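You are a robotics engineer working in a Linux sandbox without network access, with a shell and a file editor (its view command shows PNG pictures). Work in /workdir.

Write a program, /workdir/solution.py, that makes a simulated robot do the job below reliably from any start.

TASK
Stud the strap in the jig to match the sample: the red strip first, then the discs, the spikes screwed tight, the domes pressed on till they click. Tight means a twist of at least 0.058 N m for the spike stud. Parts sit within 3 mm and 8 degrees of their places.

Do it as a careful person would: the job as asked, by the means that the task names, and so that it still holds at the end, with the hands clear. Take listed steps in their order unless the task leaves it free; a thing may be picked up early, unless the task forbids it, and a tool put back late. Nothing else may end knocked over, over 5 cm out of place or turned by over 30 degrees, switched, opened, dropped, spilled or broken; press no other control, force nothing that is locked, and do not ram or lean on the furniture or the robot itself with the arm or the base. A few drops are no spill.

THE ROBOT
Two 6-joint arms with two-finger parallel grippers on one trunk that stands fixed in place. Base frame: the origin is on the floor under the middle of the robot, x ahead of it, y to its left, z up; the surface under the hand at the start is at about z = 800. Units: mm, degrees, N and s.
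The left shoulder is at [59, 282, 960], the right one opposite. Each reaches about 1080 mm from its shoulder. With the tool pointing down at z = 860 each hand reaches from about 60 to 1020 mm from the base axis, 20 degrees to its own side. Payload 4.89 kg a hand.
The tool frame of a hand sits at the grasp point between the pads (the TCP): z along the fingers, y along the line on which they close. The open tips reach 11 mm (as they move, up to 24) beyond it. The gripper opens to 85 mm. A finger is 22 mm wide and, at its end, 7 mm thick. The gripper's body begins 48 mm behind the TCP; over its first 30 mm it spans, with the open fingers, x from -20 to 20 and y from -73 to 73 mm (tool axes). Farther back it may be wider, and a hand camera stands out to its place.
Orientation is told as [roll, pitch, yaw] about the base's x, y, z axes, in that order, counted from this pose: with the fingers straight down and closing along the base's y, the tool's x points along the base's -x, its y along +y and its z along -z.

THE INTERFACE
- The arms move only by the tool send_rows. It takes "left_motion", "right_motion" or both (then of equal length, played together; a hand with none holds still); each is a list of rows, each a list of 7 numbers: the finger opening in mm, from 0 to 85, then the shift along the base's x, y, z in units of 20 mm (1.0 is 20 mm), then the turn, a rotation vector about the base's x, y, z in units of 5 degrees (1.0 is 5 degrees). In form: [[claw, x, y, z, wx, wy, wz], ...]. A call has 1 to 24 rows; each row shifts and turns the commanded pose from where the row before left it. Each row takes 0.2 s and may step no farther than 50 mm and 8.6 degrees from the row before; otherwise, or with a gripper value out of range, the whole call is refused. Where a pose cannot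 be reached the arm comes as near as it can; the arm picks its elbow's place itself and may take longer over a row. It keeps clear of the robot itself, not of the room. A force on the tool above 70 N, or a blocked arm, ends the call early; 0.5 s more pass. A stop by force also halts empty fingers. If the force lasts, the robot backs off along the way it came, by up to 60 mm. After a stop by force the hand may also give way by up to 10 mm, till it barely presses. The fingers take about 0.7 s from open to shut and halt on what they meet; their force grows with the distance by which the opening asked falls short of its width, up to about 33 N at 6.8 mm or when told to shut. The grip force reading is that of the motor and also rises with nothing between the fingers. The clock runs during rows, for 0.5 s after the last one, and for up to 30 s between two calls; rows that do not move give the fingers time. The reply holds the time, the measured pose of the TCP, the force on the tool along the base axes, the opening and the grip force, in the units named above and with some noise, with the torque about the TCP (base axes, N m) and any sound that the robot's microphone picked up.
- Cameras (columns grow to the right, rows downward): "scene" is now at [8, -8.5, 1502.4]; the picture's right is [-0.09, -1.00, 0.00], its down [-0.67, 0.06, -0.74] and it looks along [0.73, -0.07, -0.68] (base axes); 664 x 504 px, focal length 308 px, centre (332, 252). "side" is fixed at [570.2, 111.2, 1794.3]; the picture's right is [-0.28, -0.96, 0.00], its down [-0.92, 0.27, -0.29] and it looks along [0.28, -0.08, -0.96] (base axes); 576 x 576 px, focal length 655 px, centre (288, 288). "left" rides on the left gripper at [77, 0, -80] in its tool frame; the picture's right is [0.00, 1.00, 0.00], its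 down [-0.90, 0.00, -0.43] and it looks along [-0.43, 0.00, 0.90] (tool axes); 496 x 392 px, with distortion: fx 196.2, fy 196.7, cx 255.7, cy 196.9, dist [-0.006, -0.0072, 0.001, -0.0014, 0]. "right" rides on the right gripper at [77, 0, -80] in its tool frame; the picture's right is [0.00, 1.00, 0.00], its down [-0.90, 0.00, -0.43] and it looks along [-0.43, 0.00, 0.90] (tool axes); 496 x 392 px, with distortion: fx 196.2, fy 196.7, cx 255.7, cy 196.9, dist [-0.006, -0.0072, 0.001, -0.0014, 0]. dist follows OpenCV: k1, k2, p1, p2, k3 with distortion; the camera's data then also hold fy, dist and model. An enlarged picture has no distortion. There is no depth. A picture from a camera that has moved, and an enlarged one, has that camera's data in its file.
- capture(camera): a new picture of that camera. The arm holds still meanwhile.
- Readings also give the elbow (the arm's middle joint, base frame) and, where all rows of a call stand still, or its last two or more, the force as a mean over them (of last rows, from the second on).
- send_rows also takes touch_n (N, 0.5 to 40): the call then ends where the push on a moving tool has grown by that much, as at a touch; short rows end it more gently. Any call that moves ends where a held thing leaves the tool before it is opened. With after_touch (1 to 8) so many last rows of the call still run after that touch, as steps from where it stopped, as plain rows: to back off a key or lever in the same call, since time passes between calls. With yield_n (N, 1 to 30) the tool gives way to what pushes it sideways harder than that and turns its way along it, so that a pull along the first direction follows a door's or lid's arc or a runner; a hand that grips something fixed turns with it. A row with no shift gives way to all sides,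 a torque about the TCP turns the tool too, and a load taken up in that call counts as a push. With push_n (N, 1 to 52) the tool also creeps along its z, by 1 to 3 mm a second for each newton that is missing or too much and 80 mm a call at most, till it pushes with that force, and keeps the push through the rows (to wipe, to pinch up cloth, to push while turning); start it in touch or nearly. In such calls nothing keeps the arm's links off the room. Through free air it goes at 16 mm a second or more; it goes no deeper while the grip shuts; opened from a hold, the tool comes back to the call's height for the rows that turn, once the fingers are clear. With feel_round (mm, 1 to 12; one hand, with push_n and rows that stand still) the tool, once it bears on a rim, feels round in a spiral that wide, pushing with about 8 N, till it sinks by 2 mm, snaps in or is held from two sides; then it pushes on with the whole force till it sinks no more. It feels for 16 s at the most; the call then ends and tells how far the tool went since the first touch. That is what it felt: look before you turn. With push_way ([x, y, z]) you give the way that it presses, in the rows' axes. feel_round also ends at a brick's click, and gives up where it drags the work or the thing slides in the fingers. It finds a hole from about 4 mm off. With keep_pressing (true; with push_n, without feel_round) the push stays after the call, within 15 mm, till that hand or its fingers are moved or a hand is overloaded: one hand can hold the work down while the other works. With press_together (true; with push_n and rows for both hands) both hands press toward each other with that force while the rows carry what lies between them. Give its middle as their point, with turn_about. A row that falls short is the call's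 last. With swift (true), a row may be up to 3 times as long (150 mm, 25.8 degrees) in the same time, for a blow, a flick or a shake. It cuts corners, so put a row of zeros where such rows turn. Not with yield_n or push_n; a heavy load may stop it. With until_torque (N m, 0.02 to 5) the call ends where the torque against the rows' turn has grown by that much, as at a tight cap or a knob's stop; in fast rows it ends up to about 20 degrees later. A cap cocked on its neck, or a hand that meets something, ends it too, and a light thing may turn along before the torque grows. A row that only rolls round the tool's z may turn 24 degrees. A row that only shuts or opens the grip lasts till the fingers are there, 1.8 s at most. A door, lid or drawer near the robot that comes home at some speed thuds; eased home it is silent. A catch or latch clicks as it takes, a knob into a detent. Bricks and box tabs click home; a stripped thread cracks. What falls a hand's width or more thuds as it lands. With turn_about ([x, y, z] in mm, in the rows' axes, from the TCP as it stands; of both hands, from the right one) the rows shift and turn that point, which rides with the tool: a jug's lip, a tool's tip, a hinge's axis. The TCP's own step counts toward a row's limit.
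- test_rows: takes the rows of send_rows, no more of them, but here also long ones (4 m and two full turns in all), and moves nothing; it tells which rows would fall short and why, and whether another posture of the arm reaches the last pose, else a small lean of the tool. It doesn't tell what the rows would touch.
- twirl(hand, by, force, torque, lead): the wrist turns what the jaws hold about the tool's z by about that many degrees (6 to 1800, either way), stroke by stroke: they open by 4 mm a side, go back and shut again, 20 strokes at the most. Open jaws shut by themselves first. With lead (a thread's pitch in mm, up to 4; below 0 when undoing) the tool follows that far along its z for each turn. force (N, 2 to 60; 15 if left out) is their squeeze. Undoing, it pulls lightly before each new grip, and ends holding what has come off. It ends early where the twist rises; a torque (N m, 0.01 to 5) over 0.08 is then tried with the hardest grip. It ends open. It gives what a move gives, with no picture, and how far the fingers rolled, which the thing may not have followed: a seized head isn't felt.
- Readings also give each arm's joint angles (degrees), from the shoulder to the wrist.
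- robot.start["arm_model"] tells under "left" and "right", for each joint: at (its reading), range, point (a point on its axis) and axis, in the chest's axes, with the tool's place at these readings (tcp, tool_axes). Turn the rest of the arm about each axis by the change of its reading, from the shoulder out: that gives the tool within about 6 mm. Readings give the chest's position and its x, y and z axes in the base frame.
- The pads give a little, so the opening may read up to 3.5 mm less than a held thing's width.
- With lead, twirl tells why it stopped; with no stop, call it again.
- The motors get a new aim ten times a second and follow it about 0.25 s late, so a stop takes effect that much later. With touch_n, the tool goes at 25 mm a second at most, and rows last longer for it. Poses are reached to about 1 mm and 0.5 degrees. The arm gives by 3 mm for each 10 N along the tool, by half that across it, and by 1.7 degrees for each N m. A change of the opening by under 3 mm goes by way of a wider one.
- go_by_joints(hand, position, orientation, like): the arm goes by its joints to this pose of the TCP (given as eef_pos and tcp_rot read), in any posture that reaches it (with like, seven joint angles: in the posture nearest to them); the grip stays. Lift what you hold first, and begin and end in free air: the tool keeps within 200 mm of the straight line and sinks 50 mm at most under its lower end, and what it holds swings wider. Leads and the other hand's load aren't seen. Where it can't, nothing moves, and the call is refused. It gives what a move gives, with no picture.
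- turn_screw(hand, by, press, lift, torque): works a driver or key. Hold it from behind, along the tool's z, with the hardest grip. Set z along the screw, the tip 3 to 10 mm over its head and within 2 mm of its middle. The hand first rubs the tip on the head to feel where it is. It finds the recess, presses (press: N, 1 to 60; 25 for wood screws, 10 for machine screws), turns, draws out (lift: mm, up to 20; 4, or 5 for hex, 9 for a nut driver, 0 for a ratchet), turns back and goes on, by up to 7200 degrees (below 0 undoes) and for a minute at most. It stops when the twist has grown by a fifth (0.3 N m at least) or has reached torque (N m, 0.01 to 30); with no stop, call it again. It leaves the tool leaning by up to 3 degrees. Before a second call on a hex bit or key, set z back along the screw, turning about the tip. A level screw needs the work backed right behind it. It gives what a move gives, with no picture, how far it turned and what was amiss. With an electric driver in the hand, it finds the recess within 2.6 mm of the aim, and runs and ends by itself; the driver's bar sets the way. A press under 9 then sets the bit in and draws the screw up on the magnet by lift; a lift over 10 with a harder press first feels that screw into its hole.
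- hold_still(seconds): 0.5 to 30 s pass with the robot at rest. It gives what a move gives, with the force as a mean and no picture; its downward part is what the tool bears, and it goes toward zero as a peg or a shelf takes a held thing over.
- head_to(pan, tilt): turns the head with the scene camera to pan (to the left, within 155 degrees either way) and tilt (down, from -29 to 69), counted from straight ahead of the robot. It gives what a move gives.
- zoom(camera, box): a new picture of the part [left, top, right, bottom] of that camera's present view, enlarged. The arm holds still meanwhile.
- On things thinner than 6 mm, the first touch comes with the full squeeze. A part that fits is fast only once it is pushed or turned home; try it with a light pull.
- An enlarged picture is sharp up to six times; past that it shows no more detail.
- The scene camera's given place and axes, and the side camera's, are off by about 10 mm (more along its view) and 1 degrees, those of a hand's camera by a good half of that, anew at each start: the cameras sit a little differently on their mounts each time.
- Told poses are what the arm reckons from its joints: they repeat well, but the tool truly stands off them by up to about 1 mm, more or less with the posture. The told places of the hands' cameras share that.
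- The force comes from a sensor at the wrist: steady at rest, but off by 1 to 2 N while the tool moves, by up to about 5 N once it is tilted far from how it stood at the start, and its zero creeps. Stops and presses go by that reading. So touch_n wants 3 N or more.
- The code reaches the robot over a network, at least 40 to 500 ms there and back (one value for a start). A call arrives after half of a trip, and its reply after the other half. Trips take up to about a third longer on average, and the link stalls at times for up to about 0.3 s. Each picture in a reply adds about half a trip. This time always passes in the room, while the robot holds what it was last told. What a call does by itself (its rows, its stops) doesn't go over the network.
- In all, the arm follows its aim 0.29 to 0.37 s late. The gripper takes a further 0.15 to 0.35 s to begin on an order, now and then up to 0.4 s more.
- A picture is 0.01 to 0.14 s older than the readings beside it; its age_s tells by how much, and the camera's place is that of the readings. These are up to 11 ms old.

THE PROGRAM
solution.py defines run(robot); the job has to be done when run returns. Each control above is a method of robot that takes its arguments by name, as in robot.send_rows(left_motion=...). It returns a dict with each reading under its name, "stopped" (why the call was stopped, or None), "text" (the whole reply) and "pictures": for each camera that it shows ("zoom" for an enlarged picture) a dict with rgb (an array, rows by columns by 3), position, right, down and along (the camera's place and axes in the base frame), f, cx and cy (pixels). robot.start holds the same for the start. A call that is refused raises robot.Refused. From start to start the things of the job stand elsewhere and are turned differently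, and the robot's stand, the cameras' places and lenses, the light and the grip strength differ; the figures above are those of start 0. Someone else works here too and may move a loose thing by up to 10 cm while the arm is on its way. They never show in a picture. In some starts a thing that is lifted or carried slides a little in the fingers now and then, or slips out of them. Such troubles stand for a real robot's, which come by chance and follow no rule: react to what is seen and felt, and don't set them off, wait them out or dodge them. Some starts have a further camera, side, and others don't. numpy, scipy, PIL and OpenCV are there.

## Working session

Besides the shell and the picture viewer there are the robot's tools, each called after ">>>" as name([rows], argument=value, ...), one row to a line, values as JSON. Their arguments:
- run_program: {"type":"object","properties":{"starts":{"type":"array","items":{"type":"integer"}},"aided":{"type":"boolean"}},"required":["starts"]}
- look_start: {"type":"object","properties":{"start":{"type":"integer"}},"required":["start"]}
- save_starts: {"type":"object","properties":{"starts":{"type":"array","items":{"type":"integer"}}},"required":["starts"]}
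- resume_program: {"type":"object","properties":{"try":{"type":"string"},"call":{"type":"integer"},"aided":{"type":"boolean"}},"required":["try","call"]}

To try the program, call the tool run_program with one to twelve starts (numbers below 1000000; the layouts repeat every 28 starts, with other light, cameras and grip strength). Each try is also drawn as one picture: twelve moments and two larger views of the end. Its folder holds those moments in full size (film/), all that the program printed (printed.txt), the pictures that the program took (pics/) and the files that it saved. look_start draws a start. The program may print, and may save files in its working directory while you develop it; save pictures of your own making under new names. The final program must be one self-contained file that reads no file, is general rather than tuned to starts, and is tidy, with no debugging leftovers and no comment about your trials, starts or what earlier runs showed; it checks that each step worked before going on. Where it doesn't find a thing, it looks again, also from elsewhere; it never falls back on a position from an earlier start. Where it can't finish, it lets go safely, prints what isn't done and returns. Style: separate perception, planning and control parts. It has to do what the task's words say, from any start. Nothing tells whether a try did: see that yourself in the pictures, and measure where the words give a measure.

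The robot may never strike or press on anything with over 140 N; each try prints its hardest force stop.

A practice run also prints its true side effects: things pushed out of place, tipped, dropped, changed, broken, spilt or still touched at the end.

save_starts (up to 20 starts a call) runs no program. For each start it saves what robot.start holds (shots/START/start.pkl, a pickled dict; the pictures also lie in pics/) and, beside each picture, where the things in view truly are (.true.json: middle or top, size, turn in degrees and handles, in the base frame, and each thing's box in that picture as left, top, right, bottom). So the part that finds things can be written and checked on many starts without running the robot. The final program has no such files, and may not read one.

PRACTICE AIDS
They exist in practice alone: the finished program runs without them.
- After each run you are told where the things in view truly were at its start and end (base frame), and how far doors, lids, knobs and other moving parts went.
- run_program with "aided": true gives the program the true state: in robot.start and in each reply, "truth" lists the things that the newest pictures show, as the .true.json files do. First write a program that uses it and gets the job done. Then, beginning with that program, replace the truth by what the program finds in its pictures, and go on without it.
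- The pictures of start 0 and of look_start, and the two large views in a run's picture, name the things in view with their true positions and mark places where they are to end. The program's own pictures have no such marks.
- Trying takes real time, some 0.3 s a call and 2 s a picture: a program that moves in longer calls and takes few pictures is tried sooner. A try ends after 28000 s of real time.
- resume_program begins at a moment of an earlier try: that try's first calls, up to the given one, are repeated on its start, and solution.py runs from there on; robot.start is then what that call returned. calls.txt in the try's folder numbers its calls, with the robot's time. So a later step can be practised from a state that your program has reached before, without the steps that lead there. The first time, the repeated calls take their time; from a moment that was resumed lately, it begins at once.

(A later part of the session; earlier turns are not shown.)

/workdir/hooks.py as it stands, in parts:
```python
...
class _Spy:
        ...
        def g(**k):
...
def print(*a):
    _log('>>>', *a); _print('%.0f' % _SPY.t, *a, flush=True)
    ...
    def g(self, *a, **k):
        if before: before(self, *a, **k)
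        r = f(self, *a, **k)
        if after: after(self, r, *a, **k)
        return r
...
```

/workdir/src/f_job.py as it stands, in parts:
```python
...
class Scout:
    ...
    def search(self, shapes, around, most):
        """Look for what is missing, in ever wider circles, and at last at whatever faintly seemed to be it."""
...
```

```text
truly, at the end (base frame, mm): red leather strip middle [552.0, 35.0, 821.0], turned -90.0 degrees; brass concho disc middle [525.0, 240.0, 819.0], turned 90.0 degrees; teal concho disc middle [525.0, 300.0, 819.0], turned 90.0 degrees; teal concho disc middle [600.0, 240.0, 819.0], turned 90.0 degrees; brass concho disc middle [600.0, 300.0, 819.0], turned 90.0 degrees; spike stud middle [543.0, -254.0, 822.0], turned -73.0 degrees; spike stud middle [510.0, -288.0, 806.0], turned -174.0 degrees; spike stud middle [641.0, -210.0, 822.0], turned -152.0 degrees; spike stud middle [589.0, -274.0, 813.0], turned 33.0 degrees; dome stud middle [717.0, -206.0, 807.0], turned -92.0 degrees; dome stud middle [452.0, -264.0, 816.0], turned 153.0 degrees; dome stud middle [505.0, -174.0, 816.0], turned 72.0 degrees; pen pot middle [500.0, 540.0, 849.0], turned 90.0 degrees; blank pattern card middle [562.0, -465.0, 801.0], turned 90.0 degrees; iron pattern weight middle [565.0, 445.0, 824.0], turned 90.0 degrees; iron pattern weight middle [490.0, 400.0, 824.0], turned 90.0 degrees
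303 setback: the strip slid in the fingers
337 setback: the strip slipped out
357 setback: the posts could not be made out
371 setback: the posts could not be made out
377 setback: the posts could not be made out
391 setback: the posts could not be made out
405 setback: the posts could not be made out
419 setback: the posts could not be made out
433 setback: the posts could not be made out
439 setback: the posts could not be made out
445 setback: the posts could not be made out
451 setback: the posts could not be made out
451 gave up: too many tries at the strips
451 not done: strip, disc, spike, dome, disc, spike, dome, disc, spike, dome, disc, spike
456 end 195 pictures

start 22: the program ran to its end; ended at 2155 s after 1514 calls; force stops 0; side effects: none; picture: runs/019_start22/film.png
truly, at the start (base frame, mm): red leather strip middle [915.0, 10.0, 818.0], turned 90.0 degrees; brass concho disc middle [875.0, -190.0, 819.0], turned -90.0 degrees; teal concho disc middle [875.0, -250.0, 819.0], turned -90.0 degrees; teal concho disc middle [800.0, -190.0, 819.0], turned -90.0 degrees; brass concho disc middle [800.0, -250.0, 819.0], turned -90.0 degrees; spike stud middle [831.0, 224.0, 822.0], turned -166.0 degrees; spike stud middle [791.0, 182.0, 822.0], turned -115.0 degrees; spike stud middle [882.0, 214.0, 822.0], turned 145.0 degrees; spike stud middle [808.0, 403.0, 814.0], turned -101.0 degrees; dome stud middle [890.0, 165.0, 816.0], turned 168.0 degrees; dome stud middle [758.0, 343.0, 807.0], turned 18.0 degrees; dome stud middle [728.0, 304.0, 816.0], turned 68.0 degrees; tape measure middle [576.0, 347.0, 808.0], its own corners [[522.0, 605.0, 812.0], [644.0, -16.0, 816.0], [644.0, -15.0, 800.0], [522.0, 594.0, 800.0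]], 50% lying open; pocket flap pattern middle [591.0, 479.0, 804.0], turned -90.0 degrees; pencil middle [550.0, -230.0, 804.0], turned -22.0 degrees; pocket facing pattern middle [608.0, 521.0, 802.0], turned -90.0 degrees
truly, at the end (base frame, mm): red leather strip middle [834.0, 11.0, 814.0], turned 90.0 degrees; brass concho disc middle [834.0, 113.0, 818.0], turned -29.0 degrees; teal concho disc middle [835.0, -24.0, 818.0], turned -74.0 degrees; teal concho disc middle [835.0, 45.0, 818.0], turned -74.0 degrees; brass concho disc middle [835.0, -92.0, 818.0], turned -16.0 degrees; spike stud middle [835.0, 44.0, 833.0], turned -113.0 degrees; spike stud middle [835.0, 112.0, 833.0], turned 19.0 degrees; spike stud middle [835.0, -92.0, 833.0], turned -133.0 degrees; spike stud middle [835.0, -24.0, 833.0], turned 55.0 degrees; dome stud middle [835.0, 78.0, 823.0], turned 137.0 degrees; dome stud middle [835.0, -58.0, 823.0], turned 45.0 degrees; dome stud middle [835.0, 10.0, 823.0], turned 27.0 degrees; foil wrapped pen middle [541.0, 612.0, 805.0], turned -8.0 degrees; amber ballpoint pen middle [544.0, 622.0, 804.0], turned -7.0 degrees; card trimming middle [368.0, 546.0, 800.0], its own corners [[287.0, 630.0, 800.0], [370.0, 533.0, 801.0], [457.0, 471.0, 801.0], [442.0, 489.0, 801.0]], 100% lying open; waist tab pattern middle [605.0, 522.0, 803.0], turned -90.0 degrees
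218 setback: a strip is no longer where it was
234 setback: the left hand cannot get at the strip
234 setback: there is no strip that a hand can get at
458 setback: the spike slid in the fingers
703 setback: the spike slid in the fingers
750 setback: the spike slid in the fingers
1006 setback: the spike slid in the fingers
1284 setback: the spike slid in the fingers
1326 setback: the spike slid in the fingers
1365 setback: the spike slid in the fingers
1434 setback: the spike slid in the fingers
1474 setback: the spike slid in the fingers
1514 setback: the spike slid in the fingers
1868 setback: the dome would not go on its post
2149 not done: tightening a spike, tightening a spike, tightening a spike, tightening a spike
2155 end 363 pictures

start 23: the program ran to its end; ended at 479 s after 468 calls; force stops 0; side effects: none; picture: runs/019_start23/film.png
truly, at the start (base frame, mm): red leather strip middle [535.0, 90.0, 818.0], turned -90.0 degrees; brass concho disc middle [575.0, 290.0, 819.0], turned 90.0 degrees; teal concho disc middle [575.0, 350.0, 819.0], turned 90.0 degrees; teal concho disc middle [650.0, 290.0, 819.0], turned 90.0 degrees; brass concho disc middle [650.0, 350.0, 819.0], turned 90.0 degrees; spike stud middle [507.0, -68.0, 822.0], turned -65.0 degrees; spike stud middle [515.0, -168.0, 822.0], turned 68.0 degrees; spike stud middle [757.0, -175.0, 805.0], turned 115.0 degrees; spike stud middle [642.0, -78.0, 822.0], turned 93.0 degrees; dome stud middle [568.0, -242.0, 808.0], turned -15.0 degrees; dome stud middle [583.0, -108.0, 816.0], turned 84.0 degrees; dome stud middle [641.0, -198.0, 816.0], turned 41.0 degrees; rubber stamp middle [730.0, 460.0, 839.0], turned 115.0 degrees; iron pattern weight middle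 [540.0, 450.0, 824.0], turned 90.0 degrees; iron pattern weight middle [615.0, 495.0, 824.0], turned 90.0 degrees; eraser middle [850.0, 450.0, 806.0], turned 140.0 degrees
truly, at the end (base frame, mm): red leather strip middle [546.0, 88.0, 818.0], turned -91.0 degrees; brass concho disc middle [600.0, 291.0, 819.0], turned 90.0 degrees; teal concho disc middle [601.0, 351.0, 819.0], turned 90.0 degrees; teal concho disc middle [675.0, 291.0, 819.0], turned 90.0 degrees; brass concho disc middle [676.0, 351.0, 819.0], turned 90.0 degrees; spike stud middle [530.0, -67.0, 822.0], turned -65.0 degrees; spike stud middle [538.0, -167.0, 822.0], turned 68.0 degrees; spike stud middle [771.0, -176.0, 805.0], turned 112.0 degrees; spike stud middle [664.0, -77.0, 822.0], turned 93.0 degrees; dome stud middle [568.0, -242.0, 808.0], turned -15.0 degrees; dome stud middle [605.0, -107.0, 816.0], turned 83.0 degrees; dome stud middle [662.0, -197.0, 816.0], turned 41.0 degrees; pen pot middle [550.0, 590.0, 849.0], turned 90.0 degrees; iron pattern weight middle [540.0, 450.0, 824.0], turned 90.0 degrees; iron pattern weight middle [615.0, 495.0, 824.0], turned 90.0 degrees; blank pattern card middle [564.0, -411.0, 801.0], turned 98.0 degrees
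296 setback: the left hand was stopped on its way
350 setback: the strip would not go on its post
372 setback: the fingers met something above the strip
412 setback: the strip slid in the fingers
425 setback: the posts could not be made out
429 setback: the posts could not be made out
434 setback: the posts could not be made out
439 setback: the posts could not be made out
444 setback: the posts could not be made out
449 setback: the posts could not be made out
462 setback: the posts could not be made out
474 setback: the posts could not be made out
474 gave up: too many tries at the strips
474 not done: strip, disc, spike, dome, disc, spike, dome, disc, spike, dome, disc, spike
479 end 224 pictures

start 25: the program ran to its end; ended at 4704 s after 3223 calls; force stops 0; side effects: none; picture: runs/019_start25/film.png
truly, at the start (base frame, mm): red leather strip middle [915.0, 10.0, 818.0], turned 90.0 degrees; brass concho disc middle [875.0, -190.0, 819.0], turned -90.0 degrees; teal concho disc middle [875.0, -250.0, 819.0], turned -90.0 degrees; teal concho disc middle [800.0, -190.0, 819.0], turned -90.0 degrees; brass concho disc middle [800.0, -250.0, 819.0], turned -90.0 degrees; spike stud middle [929.0, 399.0, 814.0], turned -93.0 degrees; spike stud middle [841.0, 345.0, 806.0], turned -5.0 degrees; spike stud middle [829.0, 298.0, 822.0], turned 2.0 degrees; spike stud middle [841.0, 237.0, 822.0], turned -154.0 degrees; dome stud middle [943.0, 229.0, 816.0], turned 116.0 degrees; dome stud middle [725.0, 261.0, 816.0], turned -2.0 degrees; dome stud middle [733.0, 351.0, 807.0], turned -162.0 degrees; tape measure middle [576.0, 347.0, 808.0], its own corners [[521.0, 605.0, 812.0], [644.0, -16.0, 816.0], [644.0, -15.0, 800.0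], [522.0, 594.0, 800.0]], 50% lying open; pocket flap pattern middle [590.0, 479.0, 804.0], turned -90.0 degrees; pocket facing pattern middle [608.0, 521.0, 802.0], turned -90.0 degrees; waist tab pattern middle [605.0, 522.0, 803.0], turned -90.0 degrees
truly, at the end (base frame, mm): red leather strip middle [837.0, 7.0, 814.0], turned 90.0 degrees; brass concho disc middle [837.0, 109.0, 818.0], turned -1.0 degrees; teal concho disc middle [837.0, -27.0, 818.0], turned -76.0 degrees; teal concho disc middle [837.0, 41.0, 818.0], turned -91.0 degrees; brass concho disc middle [837.0, -95.0, 818.0], turned -76.0 degrees; spike stud middle [837.0, 110.0, 833.0], turned 47.0 degrees; spike stud middle [837.0, -94.0, 833.0], turned -47.0 degrees; spike stud middle [837.0, -26.0, 833.0], turned 83.0 degrees; spike stud middle [837.0, 42.0, 833.0], turned -50.0 degrees; dome stud middle [897.0, 53.0, 816.0], turned -160.0 degrees; dome stud middle [897.0, 128.0, 816.0], turned 151.0 degrees; dome stud middle [733.0, 351.0, 807.0], turned -162.0 degrees; foil wrapped pen middle [541.0, 612.0, 805.0], turned -8.0 degrees; amber ballpoint pen middle [544.0, 622.0, 804.0], turned -7.0 degrees; card trimming middle [368.0, 546.0, 800.0], its own corners [[287.0, 630.0, 800.0], [370.0, 533.0, 801.0], [457.0, 471.0, 801.0], [442.0, 489.0, 801.0]], 100% lying open; waist tab pattern middle [605.0, 522.0, 803.0], turned -90.0 degrees
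408 setback: a post could not be made out
418 setback: there is no disc that a hand can get at
512 setback: there is no disc that a hand can get at
626 setback: there is no disc that a hand can get at
760 setback: there is no disc that a hand can get at
973 setback: the spike slid in the fingers
1016 setback: the spike slid in the fingers
1287 setback: the spike slid in the fingers
1329 setback: the spike slid in the fingers
1373 setback: the spike slid in the fingers
1418 setback: the spike slid in the fingers
1674 setback: the spike slid in the fingers
1747 setback: the spike slid in the fingers
1794 setback: the spike slid in the fingers
2394 setback: the dome slid in the fingers
2460 setback: the dome slid in the fingers
2500 setback: the dome slid in the fingers
2563 setback: the dome slid in the fingers
2627 setback: the dome slid in the fingers
2692 setback: the dome slid in the fingers
2762 setback: the dome slid in the fingers
2801 setback: the dome slid in the fingers
2865 setback: the dome slid in the fingers
2939 setback: the dome slid in the fingers
3006 setback: the dome slid in the fingers
3049 setback: the dome slid in the fingers
3089 setback: the dome slid in the fingers
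3188 setback: the dome would not go on its post
3238 setback: the dome slid in the fingers
3276 setback: the dome slid in the fingers
3318 setback: the dome slid in the fingers
3420 setback: the dome would not go on its post
3497 setback: the dome slid in the fingers
3589 setback: the dome slid in the fingers
3630 setback: the dome slid in the fingers
3702 setback: the dome slid in the fingers
3777 setback: the dome slid in the fingers
3847 setback: the dome slid in the fingers
3917 setback: the dome slid in the fingers
3954 setback: the dome slid in the fingers
3993 setback: a post could not be made out
4059 setback: the dome slid in the fingers
4103 setback: the dome slid in the fingers
4197 setback: the dome slid in the fingers
4238 setback: the dome slid in the fingers
4330 setback: the dome slid in the fingers
4437 setback: the dome slid in the fingers
4508 setback: the dome slid in the fingers
4580 setback: the dome slid in the fingers
4687 setback: the dome would not go on its post
4698 gave up: too many tries at the domes
4698 not done: dome, dome, dome, tightening a spike, tightening a spike, tightening a spike, tightening a spike
4704 end 907 pictures
```

```bash
cd /workdir; df -h . | tail -1; du -sh runs; for s in 5 22; do grep -E "stroke|tighten|tug|down at" runs/019_start$s/log.txt | sed 's/  */ /g' | awk '/stroke/{f=1} f' | head -22 | cut -c1-130; echo; done
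```

```text
/dev/vda        252G  6.9G   75G   9% /
5.0G	runs
[ 835|1327|c767] stroke False roll 165 twist 0.03 [614.8 -12.4 849.04] g12.4/13 F[-1.2 0.1 -1.3]
[ 838|1342|c770] tug True g12.4/13 F[-1.5 0.5 -2.7]
[ 850|1382|c774] stroke False roll 165 twist 0.02 [615. -12.1 848.74] g12.0/13 F[-1.1 -0.4 -1.1]
[ 858|1400|c778] stroke True roll -121 twist 0.05 [614.9 -12.4 848.94] g12.0/13 F[-1.5 0.3 -0.4]
[ 875|1445|c789] tighten -0.024 roll -99 g12.4/30 F[-0.9 0.9 -1.4]
[ 883|1475|c793] stroke False roll 165 twist 0.04 [614.8 -12.3 847.74] g12.4/15 F[-1.1 0.2 -1.2]
[ 896|1522|c798] stroke False roll 165 twist 0.01 [616.2 -12. 846.34] g12.4/14 F[-2. 3.2 -1.1]
[ 908|1562|c803] stroke True roll 46 twist 0.03 [615.1 -11.8 846.54] g12.4/13 F[-1.5 0.4 -0.6]
[ 925|1622|c813] tighten -0.010 roll -99 g12.4/31 F[-1. 0.2 -1.2]
[ 942|1676|c823] tighten -0.008 roll -99 g12.0/31 F[-1.1 0. -1.5]
[ 958|1739|c833] tighten 0.004 roll -99 g12.0/30 F[-1.2 -0.2 -0.7]
[ 974|1801|c843] tighten -0.016 roll -99 g12.0/31 F[-1.3 0. -1.6]
[ 990|1856|c853] tighten 0.004 roll -99 g12.4/31 F[-0.7 -0.2 -1.5]
[1006|1898|c863] tighten 0.013 roll -99 g12.4/30 F[-1.2 0.4 -2. ]
[1023|1944|c873] tighten -0.026 roll -99 g12.0/31 F[-2. 0.2 -0.6]
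[1060|1998|c902] down at -34.0 off [ 0.22 -0.11 4.13] [ 0. -0.1 0.2] lean 0.0 g12.0/31 F[-1.3 0.2 -0.4]
[1065|2021|c905] stroke True roll 8 twist 0.02 [615.5 55.7 848.74] g12.0/13 F[-1.6 1. -0.7]
[1068|2035|c908] tug True g12.0/13 F[-1.2 0.5 -2.1]
[1078|2062|c912] stroke False roll 165 twist 0.01 [615.4 55.8 848.74] g12.4/13 F[-1.7 0.7 -1.4]
[1087|2077|c917] stroke True roll -122 twist 0.03 [615.1 55.7 847.94] g12.4/13 F[-1.6 -0.1 -1.2]
[1104|2117|c928] tighten 0.003 roll -99 g12.0/31 F[-1.8 0. -1.3]
[1112|2143|c932] stroke False roll 165 twist 0.02 [615.4 55.4 846.04] g12.4/15 F[-1. 0. -1.4]

[ 511| 952|c427] stroke False roll 165 twist -0.01 [835.8 112.8 849.26] g12.5/22 F[ 0.2 0.4 -0.3]
[ 514| 967|c430] tug True g12.5/22 F[-0.1 0.2 -0.4]
[ 524| 996|c434] stroke False roll 165 twist -0.02 [835.6 112.7 849.26] g12.5/20 F[ 0.1 -0.2 -0.6]
[ 538|1035|c440] stroke False roll 165 twist -0.03 [835.7 112.5 848.06] g12.5/19 F[ 0. -0.8 0. ]
[ 550|1078|c445] stroke False roll 165 twist -0.01 [835.6 112.6 848.16] g12.5/19 F[-0.3 -0.5 -0.3]
[ 561|1115|c450] stroke False roll 165 twist -0.01 [835.7 112.6 847.06] g12.5/19 F[-0.4 -0.4 -0.4]
[ 573|1151|c455] stroke False roll 165 twist -0.02 [835.5 112.7 846.46] g12.0/19 F[ 0.3 -0.3 0.1]
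[ 583|1180|c460] stroke True roll 33 twist -0.00 [835.6 112.8 846.36] g12.0/21 F[-0.1 -0.2 -0.5]
[ 596|1210|c470] tighten -0.007 roll -160 g12.5/42 F[-0.1 -0.3 0.2]
[ 608|1238|c480] tighten -0.003 roll -161 g12.5/43 F[-0.2 -0.4 0.3]
[ 620|1265|c490] tighten -0.013 roll -164 g12.5/43 F[-0.6 -0.4 0.1]
[ 631|1293|c500] tighten -0.020 roll -164 g12.5/43 F[-0.1 -0.3 -0.4]
[ 643|1321|c510] tighten -0.010 roll -163 g12.5/43 F[ 0. -1.1 0.3]
[ 654|1349|c520] tighten -0.020 roll -163 g12.5/44 F[-0.3 -0.5 0.1]
[ 666|1380|c530] tighten -0.020 roll -163 g12.5/43 F[-0.1 -0.5 0.1]
[ 797|1616|c619] down at -34.0 off [ 0.1 -0.41 4.09] [-0.3 0.2 -0. ] lean 0.0 g12.5/43 F[-0.1 -0.4 0.3]
[ 803|1651|c622] stroke False roll 165 twist -0.00 [835.1 44.9 850.06] g12.5/22 F[ 0. -0.8 -0.1]
[ 806|1668|c625] tug True g12.5/23 F[-0.3 -0.9 -1.1]
[ 817|1710|c629] stroke False roll 165 twist -0.02 [835.3 44.7 850.46] g12.5/21 F[ 0.4 -0.2 0.3]
[ 829|1749|c634] stroke False roll 165 twist -0.01 [835.5 44.8 848.66] g12.5/21 F[-0.1 -0.4 -0.1]
[ 842|1795|c639] stroke False roll 165 twist -0.03 [835. 44.8 848.56] g12.5/21 F[ 0.3 -0.6 -0.3]
[ 852|1839|c643] stroke False roll 165 twist -0.02 [834.9 44.4 848.16] g12.5/21 F[ 0. -0.2 -0.1]
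```

```bash
cd /workdir && cat > an1.py <<'E'
import re,sys,glob,numpy as np
np.set_printoptions(precision=1,suppress=True,linewidth=200)
V=lambda t:np.array([float(x) for x in t.replace(',',' ').split()])
pat=re.compile(r'c(\d+)\]\s+load ([\d.-]+) d \[([^\]]*)\] \[([^\]]*)\] true (?:\(array\(\[([^\]]*)\]\), (\S+), (\S+)\)|None) g([\d.]+)')
for run in sys.argv[1:]:
    rows=[];cur=None
    for l in open(f'runs/{run}/log.txt'):
        m=re.search(r'take (\w+) (\w+) lean (\S+)',l)
        if m: cur=m.groups();first=None
        m=pat.search(l)
        if m:
            r=dict(c=int(m[1]),s=float(m[2]),d=V(m[3]),r=V(m[4]),t=V(m[5]) if m[5] else None,tilt=m[6])
            if first is None:first=r
            else: rows.append((cur,first,r))
    for sh in ('strip','disc','spike','dome'):
        R=[x for x in rows if x[0][1]==sh]
        if not R:continue
        dd=np.array([np.linalg.norm(b['d']-a['d']) for _,a,b in R]);dr=np.array([np.linalg.norm((b['r']-a['r'])[:2]) for _,a,b in R])
        tz=np.array([abs(b['t'][2]-a['t'][2]) if a['t'] is not None and b['t'] is not None else np.nan for _,a,b in R])
        th=np.array([np.hypot(*b['t'][:2]) if b['t'] is not None else np.nan for _,a,b in R])
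        print(run,sh,len(R),'score %.2f/%.2f'%(np.median([a['s'] for _,a,b in R]),np.median([b['s'] for _,a,b in R])),'seen shift',np.percentile(dd,[25,50,90]),'rot',np.percentile(dr,[50,90]),'| true off',np.nanpercentile(th,[50,90,100]),'dz',np.nanpercentile(tz,[50,100]),'tilts',sorted(set(b['tilt'] or '' for _,a,b in R))[:8])
E
python3 an1.py 019_start{2,3,5,6,9,11,22,25} 2>/dev/null | cut -c10-; grep -E "load|take " runs/019_start9/log.txt | sed 's/  */ /g; s/array//; s/ F\[.*//' | sed -n 22,30p | cut -c1-150
```

```text
2 strip 4 score 0.57/0.45 seen shift [0.2 0.2 0.4] rot [1.8 1.9] | true off [4.8 4.9 4.9] dz [0.7 1.4] tilts ['0', '1']
2 disc 8 score 0.36/0.35 seen shift [0.7 0.9 1.4] rot [0.7 2.8] | true off [0.7 1.1 1.3] dz [0.2 1.5] tilts ['0', '1', '2']
3 strip 2 score 0.45/0.40 seen shift [0.4 0.5 0.7] rot [1.9 2.4] | true off [nan nan nan] dz [nan nan] tilts ['']
3 disc 18 score 0.37/0.39 seen shift [0.2 0.6 1.1] rot [0.6 3.4] | true off [0.6 1.4 1.7] dz [0.3 0.6] tilts ['0', '1', '15', '16', '2']
5 strip 6 score 0.55/0.39 seen shift [0.4 0.7 3.7] rot [0.9 2.7] | true off [ 5.5 14.8 14.8] dz [0.3 0.7] tilts ['0', '1']
5 disc 4 score 0.37/0.41 seen shift [0.2 0.4 0.7] rot [0.3 1.3] | true off [0.8 1.  1.1] dz [0.1 0.3] tilts ['1', '2']
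5 spike 4 score 0.39/0.38 seen shift [0.4 0.5 0.8] rot [0.6 3.4] | true off [0.7 0.8 0.9] dz [0.3 0.5] tilts ['0', '1']
5 dome 55 score 0.40/0.35 seen shift [0.5 0.7 1.5] rot [0.6 1.6] | true off [0.5 1.  1.8] dz [0.6 2.3] tilts ['0', '1', '2']
6 strip 4 score 0.53/0.48 seen shift [0.3 0.4 0.6] rot [1.4 2.6] | true off [4.2 4.6 4.7] dz [0.7 0.9] tilts ['0']
6 disc 4 score 0.38/0.38 seen shift [0.3 0.4 0.6] rot [0.8 2.4] | true off [0.9 0.9 0.9] dz [0.4 1. ] tilts ['1', '5']
6 spike 22 score 0.45/0.41 seen shift [1.3 1.7 3. ] rot [0.9 2.8] | true off [1.2 1.5 1.6] dz [0.3 2.1] tilts ['0', '1']
6 dome 55 score 0.40/0.32 seen shift [0.6 1.1 3.3] rot [0.4 1.3] | true off [1.  1.6 2.2] dz [0.5 3. ] tilts ['0', '1', '2']
9 strip 4 score 0.39/0.33 seen shift [0.1 0.2 0.4] rot [3.5 3.7] | true off [6.6 6.8 6.8] dz [0.9 1. ] tilts ['0']
9 disc 4 score 0.33/0.34 seen shift [0.2 0.5 0.6] rot [1.7 2.3] | true off [0.4 0.6 0.6] dz [0.3 0.3] tilts ['1']
9 spike 35 score 0.38/0.25 seen shift [1.8 2.9 3.7] rot [ 5.7 10.6] | true off [0.8 1.2 1.4] dz [0.3 0.8] tilts ['0', '1', '2']
9 dome 9 score 0.36/0.34 seen shift [0.3 0.5 0.9] rot [0.4 0.9] | true off [0.3 0.9 1.1] dz [0.2 1.2] tilts ['0', '1', '2']
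11 strip 1 score 0.55/0.34 seen shift [0.4 0.4 0.4] rot [1.4 1.4] | true off [0.4 0.4 0.4] dz [0.4 0.4] tilts ['0']
11 disc 11 score 0.26/0.30 seen shift [0.3 0.5 0.9] rot [2.5 3.9] | true off [0.5 0.9 0.9] dz [ 0.3 11. ] tilts ['0', '1', '177', '2', '5']
11 spike 5 score 0.39/0.38 seen shift [0.3 0.7 0.9] rot [0.3 0.9] | true off [0.9 1.  1. ] dz [0.2 0.6] tilts ['0']
11 dome 29 score 0.35/0.34 seen shift [0.3 0.4 0.8] rot [0.5 1.1] | true off [0.6 0.8 1.1] dz [0.4 3.1] tilts ['0', '1', '2']
22 strip 1 score 0.50/0.46 seen shift [0.6 0.6 0.6] rot [0.1 0.1] | true off [1. 1. 1.] dz [0.4 0.4] tilts ['0']
22 disc 4 score 0.39/0.40 seen shift [0.2 0.3 0.6] rot [1.4 2.5] | true off [0.7 0.9 1. ] dz [0.1 0.5] tilts ['1', '2']
22 spike 14 score 0.39/0.32 seen shift [0.8 1.1 4.7] rot [1.  6.5] | true off [0.5 0.8 1. ] dz [0.2 0.7] tilts ['0', '1']
22 dome 9 score 0.30/0.31 seen shift [0.2 0.3 0.4] rot [0.9 1. ] | true off [0.7 0.9 1.2] dz [0.4 0.8] tilts ['0', '1', '2']
25 strip 1 score 0.49/0.46 seen shift [0.5 0.5 0.5] rot [0.8 0.8] | true off [1.2 1.2 1.2] dz [0.3 0.3] tilts ['1']
25 disc 4 score 0.37/0.40 seen shift [0.3 0.4 0.4] rot [1.8 3.3] | true off [0.9 1.  1. ] dz [0.2 0.7] tilts ['0', '1', '2']
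25 spike 13 score 0.41/0.17 seen shift [ 0.9  4.1 10. ] rot [0.5 2.1] | true off [0.4 0.8 0.9] dz [0.2 0.5] tilts ['0', '1']
25 dome 66 score 0.43/0.39 seen shift [0.5 0.9 3.2] rot [0.9 2.5] | true off [0.5 1.  1.3] dz [0.6 2.1] tilts ['0', '1', '2', '3']
[ 652|1120|c546] load 0.37 d [ 0.75 -0.3 0.03] [ 0.7 -3.7 0. ] true (([ 0.5, 0.6, -0.1]), 1, -24.0) g12.4/36
[ 668|1145|c556] load 0.33 d [-0.39 0.29 0.03] [-0.1 -0.3 0.1] true (([-0.6, 0.7, 0.1]), 0, 125.0) g12.4/37
[ 688|1176|c569] take left spike lean -0 head -15 x 0.0 hold 2.0
[ 698|1188|c575] load 0.21 d [ 2.87 -0.15 0.03] [ 0.4 3.9 -0. ] true (([-0.1, 0.3, -0.3]), 1, -40.0) g12.4/37
[ 710|1211|c584] load 0.37 d [0.06 0.28 0.02] [-1.3 -0.7 0. ] true (([-0.6, 0.8, -0.1]), 1, 125.0) g12.4/36
[ 731|1239|c598] take left spike lean -0 head -30 x 0.0 hold 2.0
[ 740|1248|c603] load 0.23 d [ 1.79 -0.24 -0. ] [ 1. -0.6 -0. ] true (([ 0.5, 0.3, -0.2]), 0, -40.0) g12.0/37
[ 752|1268|c612] load 0.37 d [0.02 0.21 0. ] [ 0.2 -0.1 0.1] true (([ 0.6, 0.9, -0.1]), 0, 139.0) g12.0/36
[ 773|1300|c625] take left spike lean -0 head 15 x 0.0 hold 2.0
```

```bash
cd /workdir && f(){ grep -E "strip|load|down|>>>|!|row " runs/019_start$1/log.txt | grep -v locate_ | awk '/guess strip/{f=1} f' | head -$2 | sed 's/^\[ *\([0-9]*\)|[^c]*\(c[0-9]*\)\]/\2/; s/  */ /g; s/array//; s/ F\[.*//; s/guess strip//; s/true tilt.*//' | cut -c1-125; echo; }; f 5 15; f 17 12; f 23 10; f 4 4; f 22 5
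```

```text
c490 close left  0.50 t0 [17. 83.] -> strip 0.38 at [14.8 79.9 9. ] tilt 0 err [ 0.6 15. -0.6] 
c490 take left strip lean -0 head -90 x 0.0 hold 2.8
c495 load 0.36 d [0.91 0.31 0.06] [-7.2 0.3 0.1] true (([ 0.1, -15. , 0.3]), 0, -90.0) g30.0/31
c498 load 0.18 d [-2.39 0.2 0.03] [-5.9 -1.7 -0.1] true (([ -0.2, -14.8, 0.1]), 0, -90.0) g30.0/31
c498 >>> setback: the strip slid in the fingers
c499 put down [ 0. 80.] head -90 tilt 0 fall 1.7
c515 row left [615.54 90.26 808.35] 90.08
c524 close left  1.00 t0 [ 0. 80.] -> strip 0.38 at [-0.4 79.4 9.4] tilt 0 err [ 1.1 15.8 -0.3] 
c524 take left strip lean -0 head -90 x 0.0 hold 2.9
c530 load 0.36 d [0.77 0.37 0.06] [-7.2 0.2 0.1] true (([ -0.2, -15.8, 0.2]), 0, -90.0) g30.0/31
c533 load 0.23 d [-3.32 0.54 -0.01] [-4.8 -1.6 -0. ] true (([ -0.1, -14.8, 0.7]), 0, -90.0) g30.0/31
c533 >>> setback: the strip slid in the fingers
c534 put down [ 0. 80.] head -90 tilt 0 fall 2.5
c548 row left [615.53 90.26 808.35] 90.13
c557 close left  1.00 t0 [ 0. 80.] -> strip 0.39 at [-9.8 78.9 9.6] tilt 0 err [ 0.7 5.3 -0.1] 

c239 close left  0.46 t0 [13. 79.] -> strip 0.35 at [14.9 80. 8.9] tilt 0 err [-0.6 14.4 -0.4] 
c239 take left strip lean -0 head -90 x 0.0 hold 2.8
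c244 load 0.33 d [-0.04 -0.44 0.05] [ 1.3 -0.1 -0.1] true (([ 0.4, -14.4, 0.4]), 0, -90.0) g30.0/25
c247 load 0.18 d [-0.03 -0.41 0.12] [ 1.2 -0. 0. ] true (([ 0.1, -14.2, 1.2]), 0, -90.0) g30.0/25
c248 down at -0.0 off [-0.37 -0.17 11.6 ] [ 0.2 -0.3 0. ] lean 0.2 g30.0/25
c251 load 0.16 d [ 1.99 -0.53 0.06] [ 1.1 -0.7 -0.2] true (([ -0.5, -14.1, 1.4]), 0, -90.0) g30.0/25
c251 >>> setback: the strip slid in the fingers
c252 put down [-0. 80.] head -90 tilt 0 fall 2.2
c266 row left [564.28 39.35 808.75] 89.88
c275 close left  1.00 t0 [ 0. 80.] -> strip 0.36 at [-9.9 80.1 9.3] tilt 0 err [-0.8 4.6 0.1] 
c275 take left strip lean -0 head -90 x -0.0 hold 2.9
c281 load 0.46 d [-5.4 -0.3 0.05] [-1.3 1. -0.2] true (([ 0.5, -4.6, 0.9]), 0, -90.0) g30.0/25

c263 close left  0.49 t0 [13. 79.] -> strip 0.38 at [ 5.3 80.2 9.5] tilt 0 err [-0.5 4.5 0.1] 
c263 take left strip lean -0 head -90 x -0.0 hold 2.9
c268 load 0.46 d [-5.15 -0.1 0.06] [4. 0.9 0. ] true (([ 0.3, -4.5, 0. ]), 0, -90.0) g30.0/20
c270 ! stopped in row 1 (left hand): the held thing left the tool; the commanded pose is now the measured one 
c270 >>> setback: the left hand was stopped on its way
c283 row left [614.51 89.18 808.55] 89.91
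c292 close left  0.44 t0 [-15. -81.] -> strip 0.27 at [-15.1 -90.2 8.7] tilt 7 NO TRUTH
c292 take left strip lean -0 head -90 x -0.0 hold 3.0
c297 load 0.31 d [ 7.4 -0.03 0.07] [11.6 1.2 -0.3] true None g30.0/20
c300 load 0.33 d [ 7.74 -0.19 0.11] [13.4 0.6 -0.1] true None g30.0/20

c534 close right  0.43 t0 [ 15. -79.] -> None
c534 >>> setback: a strip is no longer where it was
c545 row right [ 835.22 -140.93 808.43] -90.11
c554 close right  0.43 t0 [ 15. -79.] -> strip 0.24 at [ 18.2 -88.7 3.2] tilt 6 NO TRUTH

c195 close left  0.45 t0 [19. -2.] -> None
c195 >>> setback: a strip is no longer where it was
c206 row left [834.82 10.39 809.51] -89.98
c215 close left  0.45 t0 [ 15. -79.] -> strip 0.20 at [ 18.4 -88.1 2. ] tilt 6 NO TRUTH
c215 >>> setback: the left hand cannot get at the strip
```

```bash
cd /workdir && g(){ n=$(grep -n ">>> setback: $2" runs/019_start$1/log.txt | sed -n ${5:-1}p | cut -d: -f1); echo "== $1"; sed -n "$((n-$3)),$((n+$4))p" runs/019_start$1/log.txt | grep -v "strap \[\|search\|-> None" | sed 's/^\[ *\([0-9]*\)|[^c]*\(c[0-9]*\)\]/\2/; s/  */ /g; s/array//; s/ F\[.*//; s/guess [a-z]* [0-9.]* t[0-9]*//; s/true tilt/T/' | cut -c1-118; }; g 2 "the disc slid" 0 9 3; g 25 "a post could" 5 5; g 11 ".*disc" 6 3; g 3 ".*disc" 7 1
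```

```text
== 2
c690 >>> setback: the disc slid in the fingers
c691 put down [-120. 60.] head 330 tilt 0 fall 3.1
c696 >>> setback: there is no disc that a hand can get at
c710 close left  [-121. 59.] -> disc brass 0.34 at [-120.6 59.4 3. ] tilt 5 err [-1.1 -0.3 0.6] T 0
c722 close left  [29. 61.] -> disc teal 0.42 at [29. 60.3 2.2] tilt 1 err [-0.9 -0.7 -0.3] T 0
c728 close left  [-16. 60.] -> disc teal 0.37 at [-15.8 59.9 2.4] tilt 2 err [-0.5 -0.5 -0.1] T 0
c734 close left  [29. 60.] -> disc teal 0.43 at [29.1 60.4 2.1] tilt 0 err [-1. -0.6 -0.3] T 0
c734 take left disc lean -0 head -0 x -0.0 hold 1.9
c739 load 0.37 d [ 1.58 -0.54 0.01] [-0.1 2.4 0.1] true (([ 0.7, 0.4, -0.7]), 0, 74.0) g23.1/37
== 25
c311 close right  [200. 40.] -> disc brass 0.40 at [200.2 40.1 10.1] tilt 1 err [ 0.2 -1.2 -0.6] T 0
c311 take right disc lean 10 head 1 x 7.2 hold 2.9
c317 load 0.43 d [ 0.28 -0.72 0. ] [0.2 1.9 0. ] true (([-0.1, 0.2, 0.5]), 1, -90.0) g24.1/26
c318 taken g24.1/26
c324 locate_post 0.20 [ 0.1 0.02 -1.07]
c324 >>> setback: a post could not be made out
c325 put down [-180. -45.] head 30 tilt 0 fall 2.7
c330 >>> setback: there is no disc that a hand can get at
c416 >>> setback: there is no disc that a hand can get at
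== 11
c234 locate_post 0.37 [ 0.31 0.83 -0.02]
c236 load 0.35 d [0.52 0.17 0.01] [-0.8 3.5 0.1] true (([-0.3, 0.3, -0.7]), 2, -29.0) g23.1/45
c238 down at 102.0 off [-0.62 0.1 3.38] [ 0.2 -0.4 -0.1] lean 0.4 g23.1/45
c238 fast True
c245 inspect disc 0.21 at [102.2 -1. 9.8] tilt 8 err [-1.2 -0.8 0.3] T 0 off [-1.28 -0.11 0.79] tilt 8.0
c245 >>> setback: the disc does not sit on its seat
c251 close right  [260. 41.] -> disc teal 0.44 at [259.9 40.4 10.5] tilt 0 err [-0.2 0.5 -0. ] T 0
c251 take right disc lean 10 head -1 x 7.2 hold 2.8
c256 load 0.39 d [0.05 0.25 0. ] [-0.7 1.4 0.1] true (([ 0.2, -0.2, 0. ]), 1, -90.0) g23.9/45
== 3
c278 taken g23.1/41
c284 locate_post 0.38 [-0.28 -0.22 -0.05]
c286 load 0.33 d [2.23 0.24 0.02] [-0.7 4.7 -0. ] true (([ 0.4, 1.4, -0.4]), 2, 0.0) g23.1/41
c288 down at 102.0 off [ 0.14 -0.05 2.88] [ 0.1 -0.2 -0.1] lean 0.7 g23.1/41
c288 fast True
c295 inspect disc 0.19 at [103.3 1.6 8.3] tilt 6 err [-2.1 0.3 1.8] T 0 off [-1.83 1.39 -0.73] tilt 6.2
c295 >>> setback: the disc does not sit on its seat
```

```bash
cd /workdir; ls; wc -l src/*; cat build.sh; cat src/hooks.py 2>/dev/null || cat hooks.py
```

```text
__pycache__
all_truth.txt
an1.py
ba0.py
build.sh
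data
dev.py
hooks.py
kin0.py
lib0.py
lib1.py
lib2.py
mont.py
pics
prep.py
runs
shots
solution.py
src
src_old
src_v2
start0
t1.py
t10.py
t11.py
t12.py
t13.py
t2.py
t3.py
t4.py
t5.py
t6.py
t7.py
t8.py
t9.py
v
x_cal.py
x_short.py
  104 src/a_head.py
  161 src/b_shapes.py
  344 src/c_percep.py
  430 src/d_plan.py
  201 src/e_control.py
  510 src/f_job.py
 1750 total
#!/bin/bash
# build.sh [extra.py ...] : development build; build.sh final : the plain program
cd /workdir
if [ "$1" = final ]; then cat src/*.py > solution.py; else cat src/*.py hooks.py "$@" > solution.py; fi
python3 -c "import ast;ast.parse(open('solution.py').read())" && python3 -c "import solution"


# ================================================================ development only
import time as _time, traceback as _tb, pickle as _pk
np.set_printoptions(precision=2, suppress=True, linewidth=200)
_T0 = _time.time()
class _Spy:
    def __init__(s, r):
        s._r = r; s.start = r.start; s.Refused = r.Refused; s.truth = {}; s.last_truth = []; s.t = 0; s.npic = 0; s.calls = 0
    def __getattr__(s, n):
        f = getattr(s._r, n)
        def g(**k):
            r = f(**k); s.calls += 1
            if 't' in r: s.t = r['t']
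            if r.get('pictures'):
                s.npic += 1
                T = r.get('truth') or []; s.last_truth = T if isinstance(T, list) else T['things']
            st = r.get('stopped') or ''
            if (st and 'changed by as much' not in st and 'torque grew' not in st) or r.get('heard'):
                _log('      !', st[:200], r.get('heard') or '')
            return r
        return g
_SPY = None; _JOB = None; _REC = []
_print = print
def _log(*a):
    with open('log.txt', 'a') as f: _print('[%4.0f|%4.0f|c%d]' % (_SPY.t, _time.time() - _T0, _SPY.calls), *a, file=f)
def print(*a):
    _log('>>>', *a); _print('%.0f' % _SPY.t, *a, flush=True)
def _truth(name, near, r=30):
    L = [t for t in _SPY.last_truth if name in t['name'] and 'board' not in t['name'] and gap(t['centre'], near) < r]
    return min(L, key=lambda t: gap(t['centre'], near), default=None)
_NAME = {'spike': 'spike stud', 'dome': 'dome stud', 'disc': 'concho', 'strip': 'red leather'}
def _cmp(p):
    if p is None: return 'None'
    t = _truth(_NAME[p.shape.name], p.middle)
    s = '%s%s %.2f at %s tilt %.0f' % (p.shape.name, ' ' + p.colour if p.colour else '', p.score, _JOB.board.to_local(p.middle).round(1), p.pose.tilt)
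    return s + (' err %s true tilt %s' % ((p.middle - t['centre']).round(1), t.get('tilt')) if t else ' NO TRUTH')
def _hs(h): return 'g%.1f/%.0f F%s' % (h.opening, h._read('grip_force'), h._read('force'))
def _wrap(cls, name, before=None, after=None):
    f = getattr(cls, name)
    def g(self, *a, **k):
        if before: before(self, *a, **k)
        r = f(self, *a, **k)
        if after: after(self, r, *a, **k)
        return r
    setattr(cls, name, g)
def _rec(kind, pics, **k):
    _REC.append(dict(kind=kind, board=(_JOB.board.origin, _JOB.board.axes), truth=_SPY.last_truth, pics=[(p.index, p.camera.origin, p.camera.axes, p.focal, p.centre) for p in pics], **k))
    _pk.dump(_REC, open('rec.pkl', 'wb'))
def _pose(p): return p.origin, p.axes
_wrap(Hand, 'look', after=lambda s, r, *a: setattr(r, 'index', _SPY.npic))
_wrap(Scout, 'views', after=lambda s, r, targets, width, *a, **k: _rec('views', r, targets=np.array(targets), width=width, caller=_tb.extract_stack()[-3].name))
_wrap(Scout, 'calibrate', after=lambda s, r, a: _log('cal', s.hand.side, s.hand.mount_error.origin, turn_between(np.eye(3), s.hand.mount_error.axes), 'board', s.board.origin, 'herr %.2f' % s.hand.height_error))
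_wrap(Scout, 'feel_strap', after=lambda s, r, strap: _log('  seen', strap.origin, '%.2f' % bearing(strap.axes[:, 0]), 'felt %.2f' % r))
_fm = fit_mount
def fit_mount(si, st):
    r = _fm(si, st)
    if _tb.extract_stack()[-2].name == 'calibrate': _log('  mount', len(si), 'miss %.2f %.2f' % (r[2].mean(), r[2].max()), r[1].origin, '%.2f' % bearing(r[1].axes[:, 0]), 'true', (_truth('waist strap', st.origin, 50) or {}).get('centre'))
    return r
_wrap(Scout, 'read_sample', after=lambda s, r, a: _log('sample', s.board.origin, [w[0].colour or '%s %.2f' % (w[0].shape.name, w[0].score) for w in [[p] for p in s.sample]]))
_wrap(Scout, 'locate_row', after=lambda s, r: _log('row', s.hand.side, s.board.origin, '%.2f' % bearing(s.board.axes[:, 0])))
_wrap(Scout, 'look_closely', after=lambda s, r, p: _log('  close', s.hand.side, 'guess %s %.2f t%.0f %s ->' % (p.shape.name, p.score, p.pose.tilt, s.board.to_local(p.middle)[:2].round()), _cmp(r)))
_wrap(Scout, 'search', before=lambda s, sh, around, most: _log('search', [x.name for x in sh], s.board.to_local(around).round(), most))
_wrap(Scout, 'locate_post', after=lambda s, r, seat: _log('  strap', (_truth('waist strap', s.board.origin, 50) or {}).get('centre'), 'board', s.board.origin[:2]))
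def _mv(s, part, pick): _log('take', s.hand.side, part.shape.name, 'lean %.0f head %.0f x %.1f hold %.1f' % (np.degrees(np.arcsin(-pick.tool.axes[2, 0])), bearing(-pick.tool.axes[:, 0]), pick.grip.pose.origin[0], pick.grip.hold))
_wrap(Job, 'take', before=_mv, after=lambda s, r, *a: _log('  taken', _hs(s.hand), s.hand.grip.pose.origin))
def _load(s, r, exp):
    g = s.grip.pose; t = _truth(_NAME[r.shape.name], r.shape.middle(s.held))
    _log('  load %.2f' % r.score, 'd', r.middle - r.shape.middle(g), turn_between(g.axes, r.pose.axes).round(1), 'true', t and ((np.array(t['centre']) - r.shape.middle(s.held)).round(1), t.get('tilt'), t.get('yaw')), _hs(s))
_wrap(Hand, 'look_at_load', after=_load)
_wrap(Job, 'put_down', before=lambda s, m: _log('put down', s.board.to_local(m.spot)[:2], 'head %.0f tilt %.0f fall %.1f' % (m.heading, m.tilt, s.hand.grip.fall(m.tilt))))
_wrap(Job, 'make_fast', before=lambda s, seat, tool: _log('  down at', s.board.to_local(seat.pose.origin)[0].round(), 'off', s.hand.pose.origin - tool.origin, turn_between(tool.axes, s.hand.pose.axes).round(1), 'lean %.1f' % (180 - tool.tilt), _hs(s.hand)), after=lambda s, r, *a: _log('  fast', r))
_wrap(Hand, 'tug', after=lambda s, r: _log('  tug', r, _hs(s)))
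_wrap(Hand, 'stroke', after=lambda s, r: _log('  stroke', r, 'roll %.0f twist %.2f' % (s.arm.roll(s.pose), s.twist), s.pose.origin, _hs(s)))
_wrap(Hand, 'tighten', after=lambda s, r: _log('  tighten %.3f' % r, 'roll %.0f' % s.arm.roll(s.pose), _hs(s)))
_fn = find_near
def find_near(shape, pose, pictures, *a, **k):
    r = _fn(shape, pose, pictures, *a, **k); who = _tb.extract_stack()[-2].name
    if who == 'inspect': _log('  inspect', _cmp(r), 'off', r.pose.origin - pose.origin, 'tilt %.1f' % r.pose.tilt)
    elif who in ('locate_row', 'locate_post', 'read_sample'): _log('  ', who, '%.2f' % r.score, r.pose.origin - pose.origin)
    return r
_run = run
_init = Job.__init__
def _ini(s, r):
    global _JOB
    _init(s, r); _JOB = s
Job.__init__ = _ini
def run(robot):
    global _SPY, _T0
    _T0 = _time.time(); _SPY = _Spy(robot)
    try: _run(_SPY)
    except Exception: print(_tb.format_exc())
    print('end', _SPY.npic, 'pictures')
```

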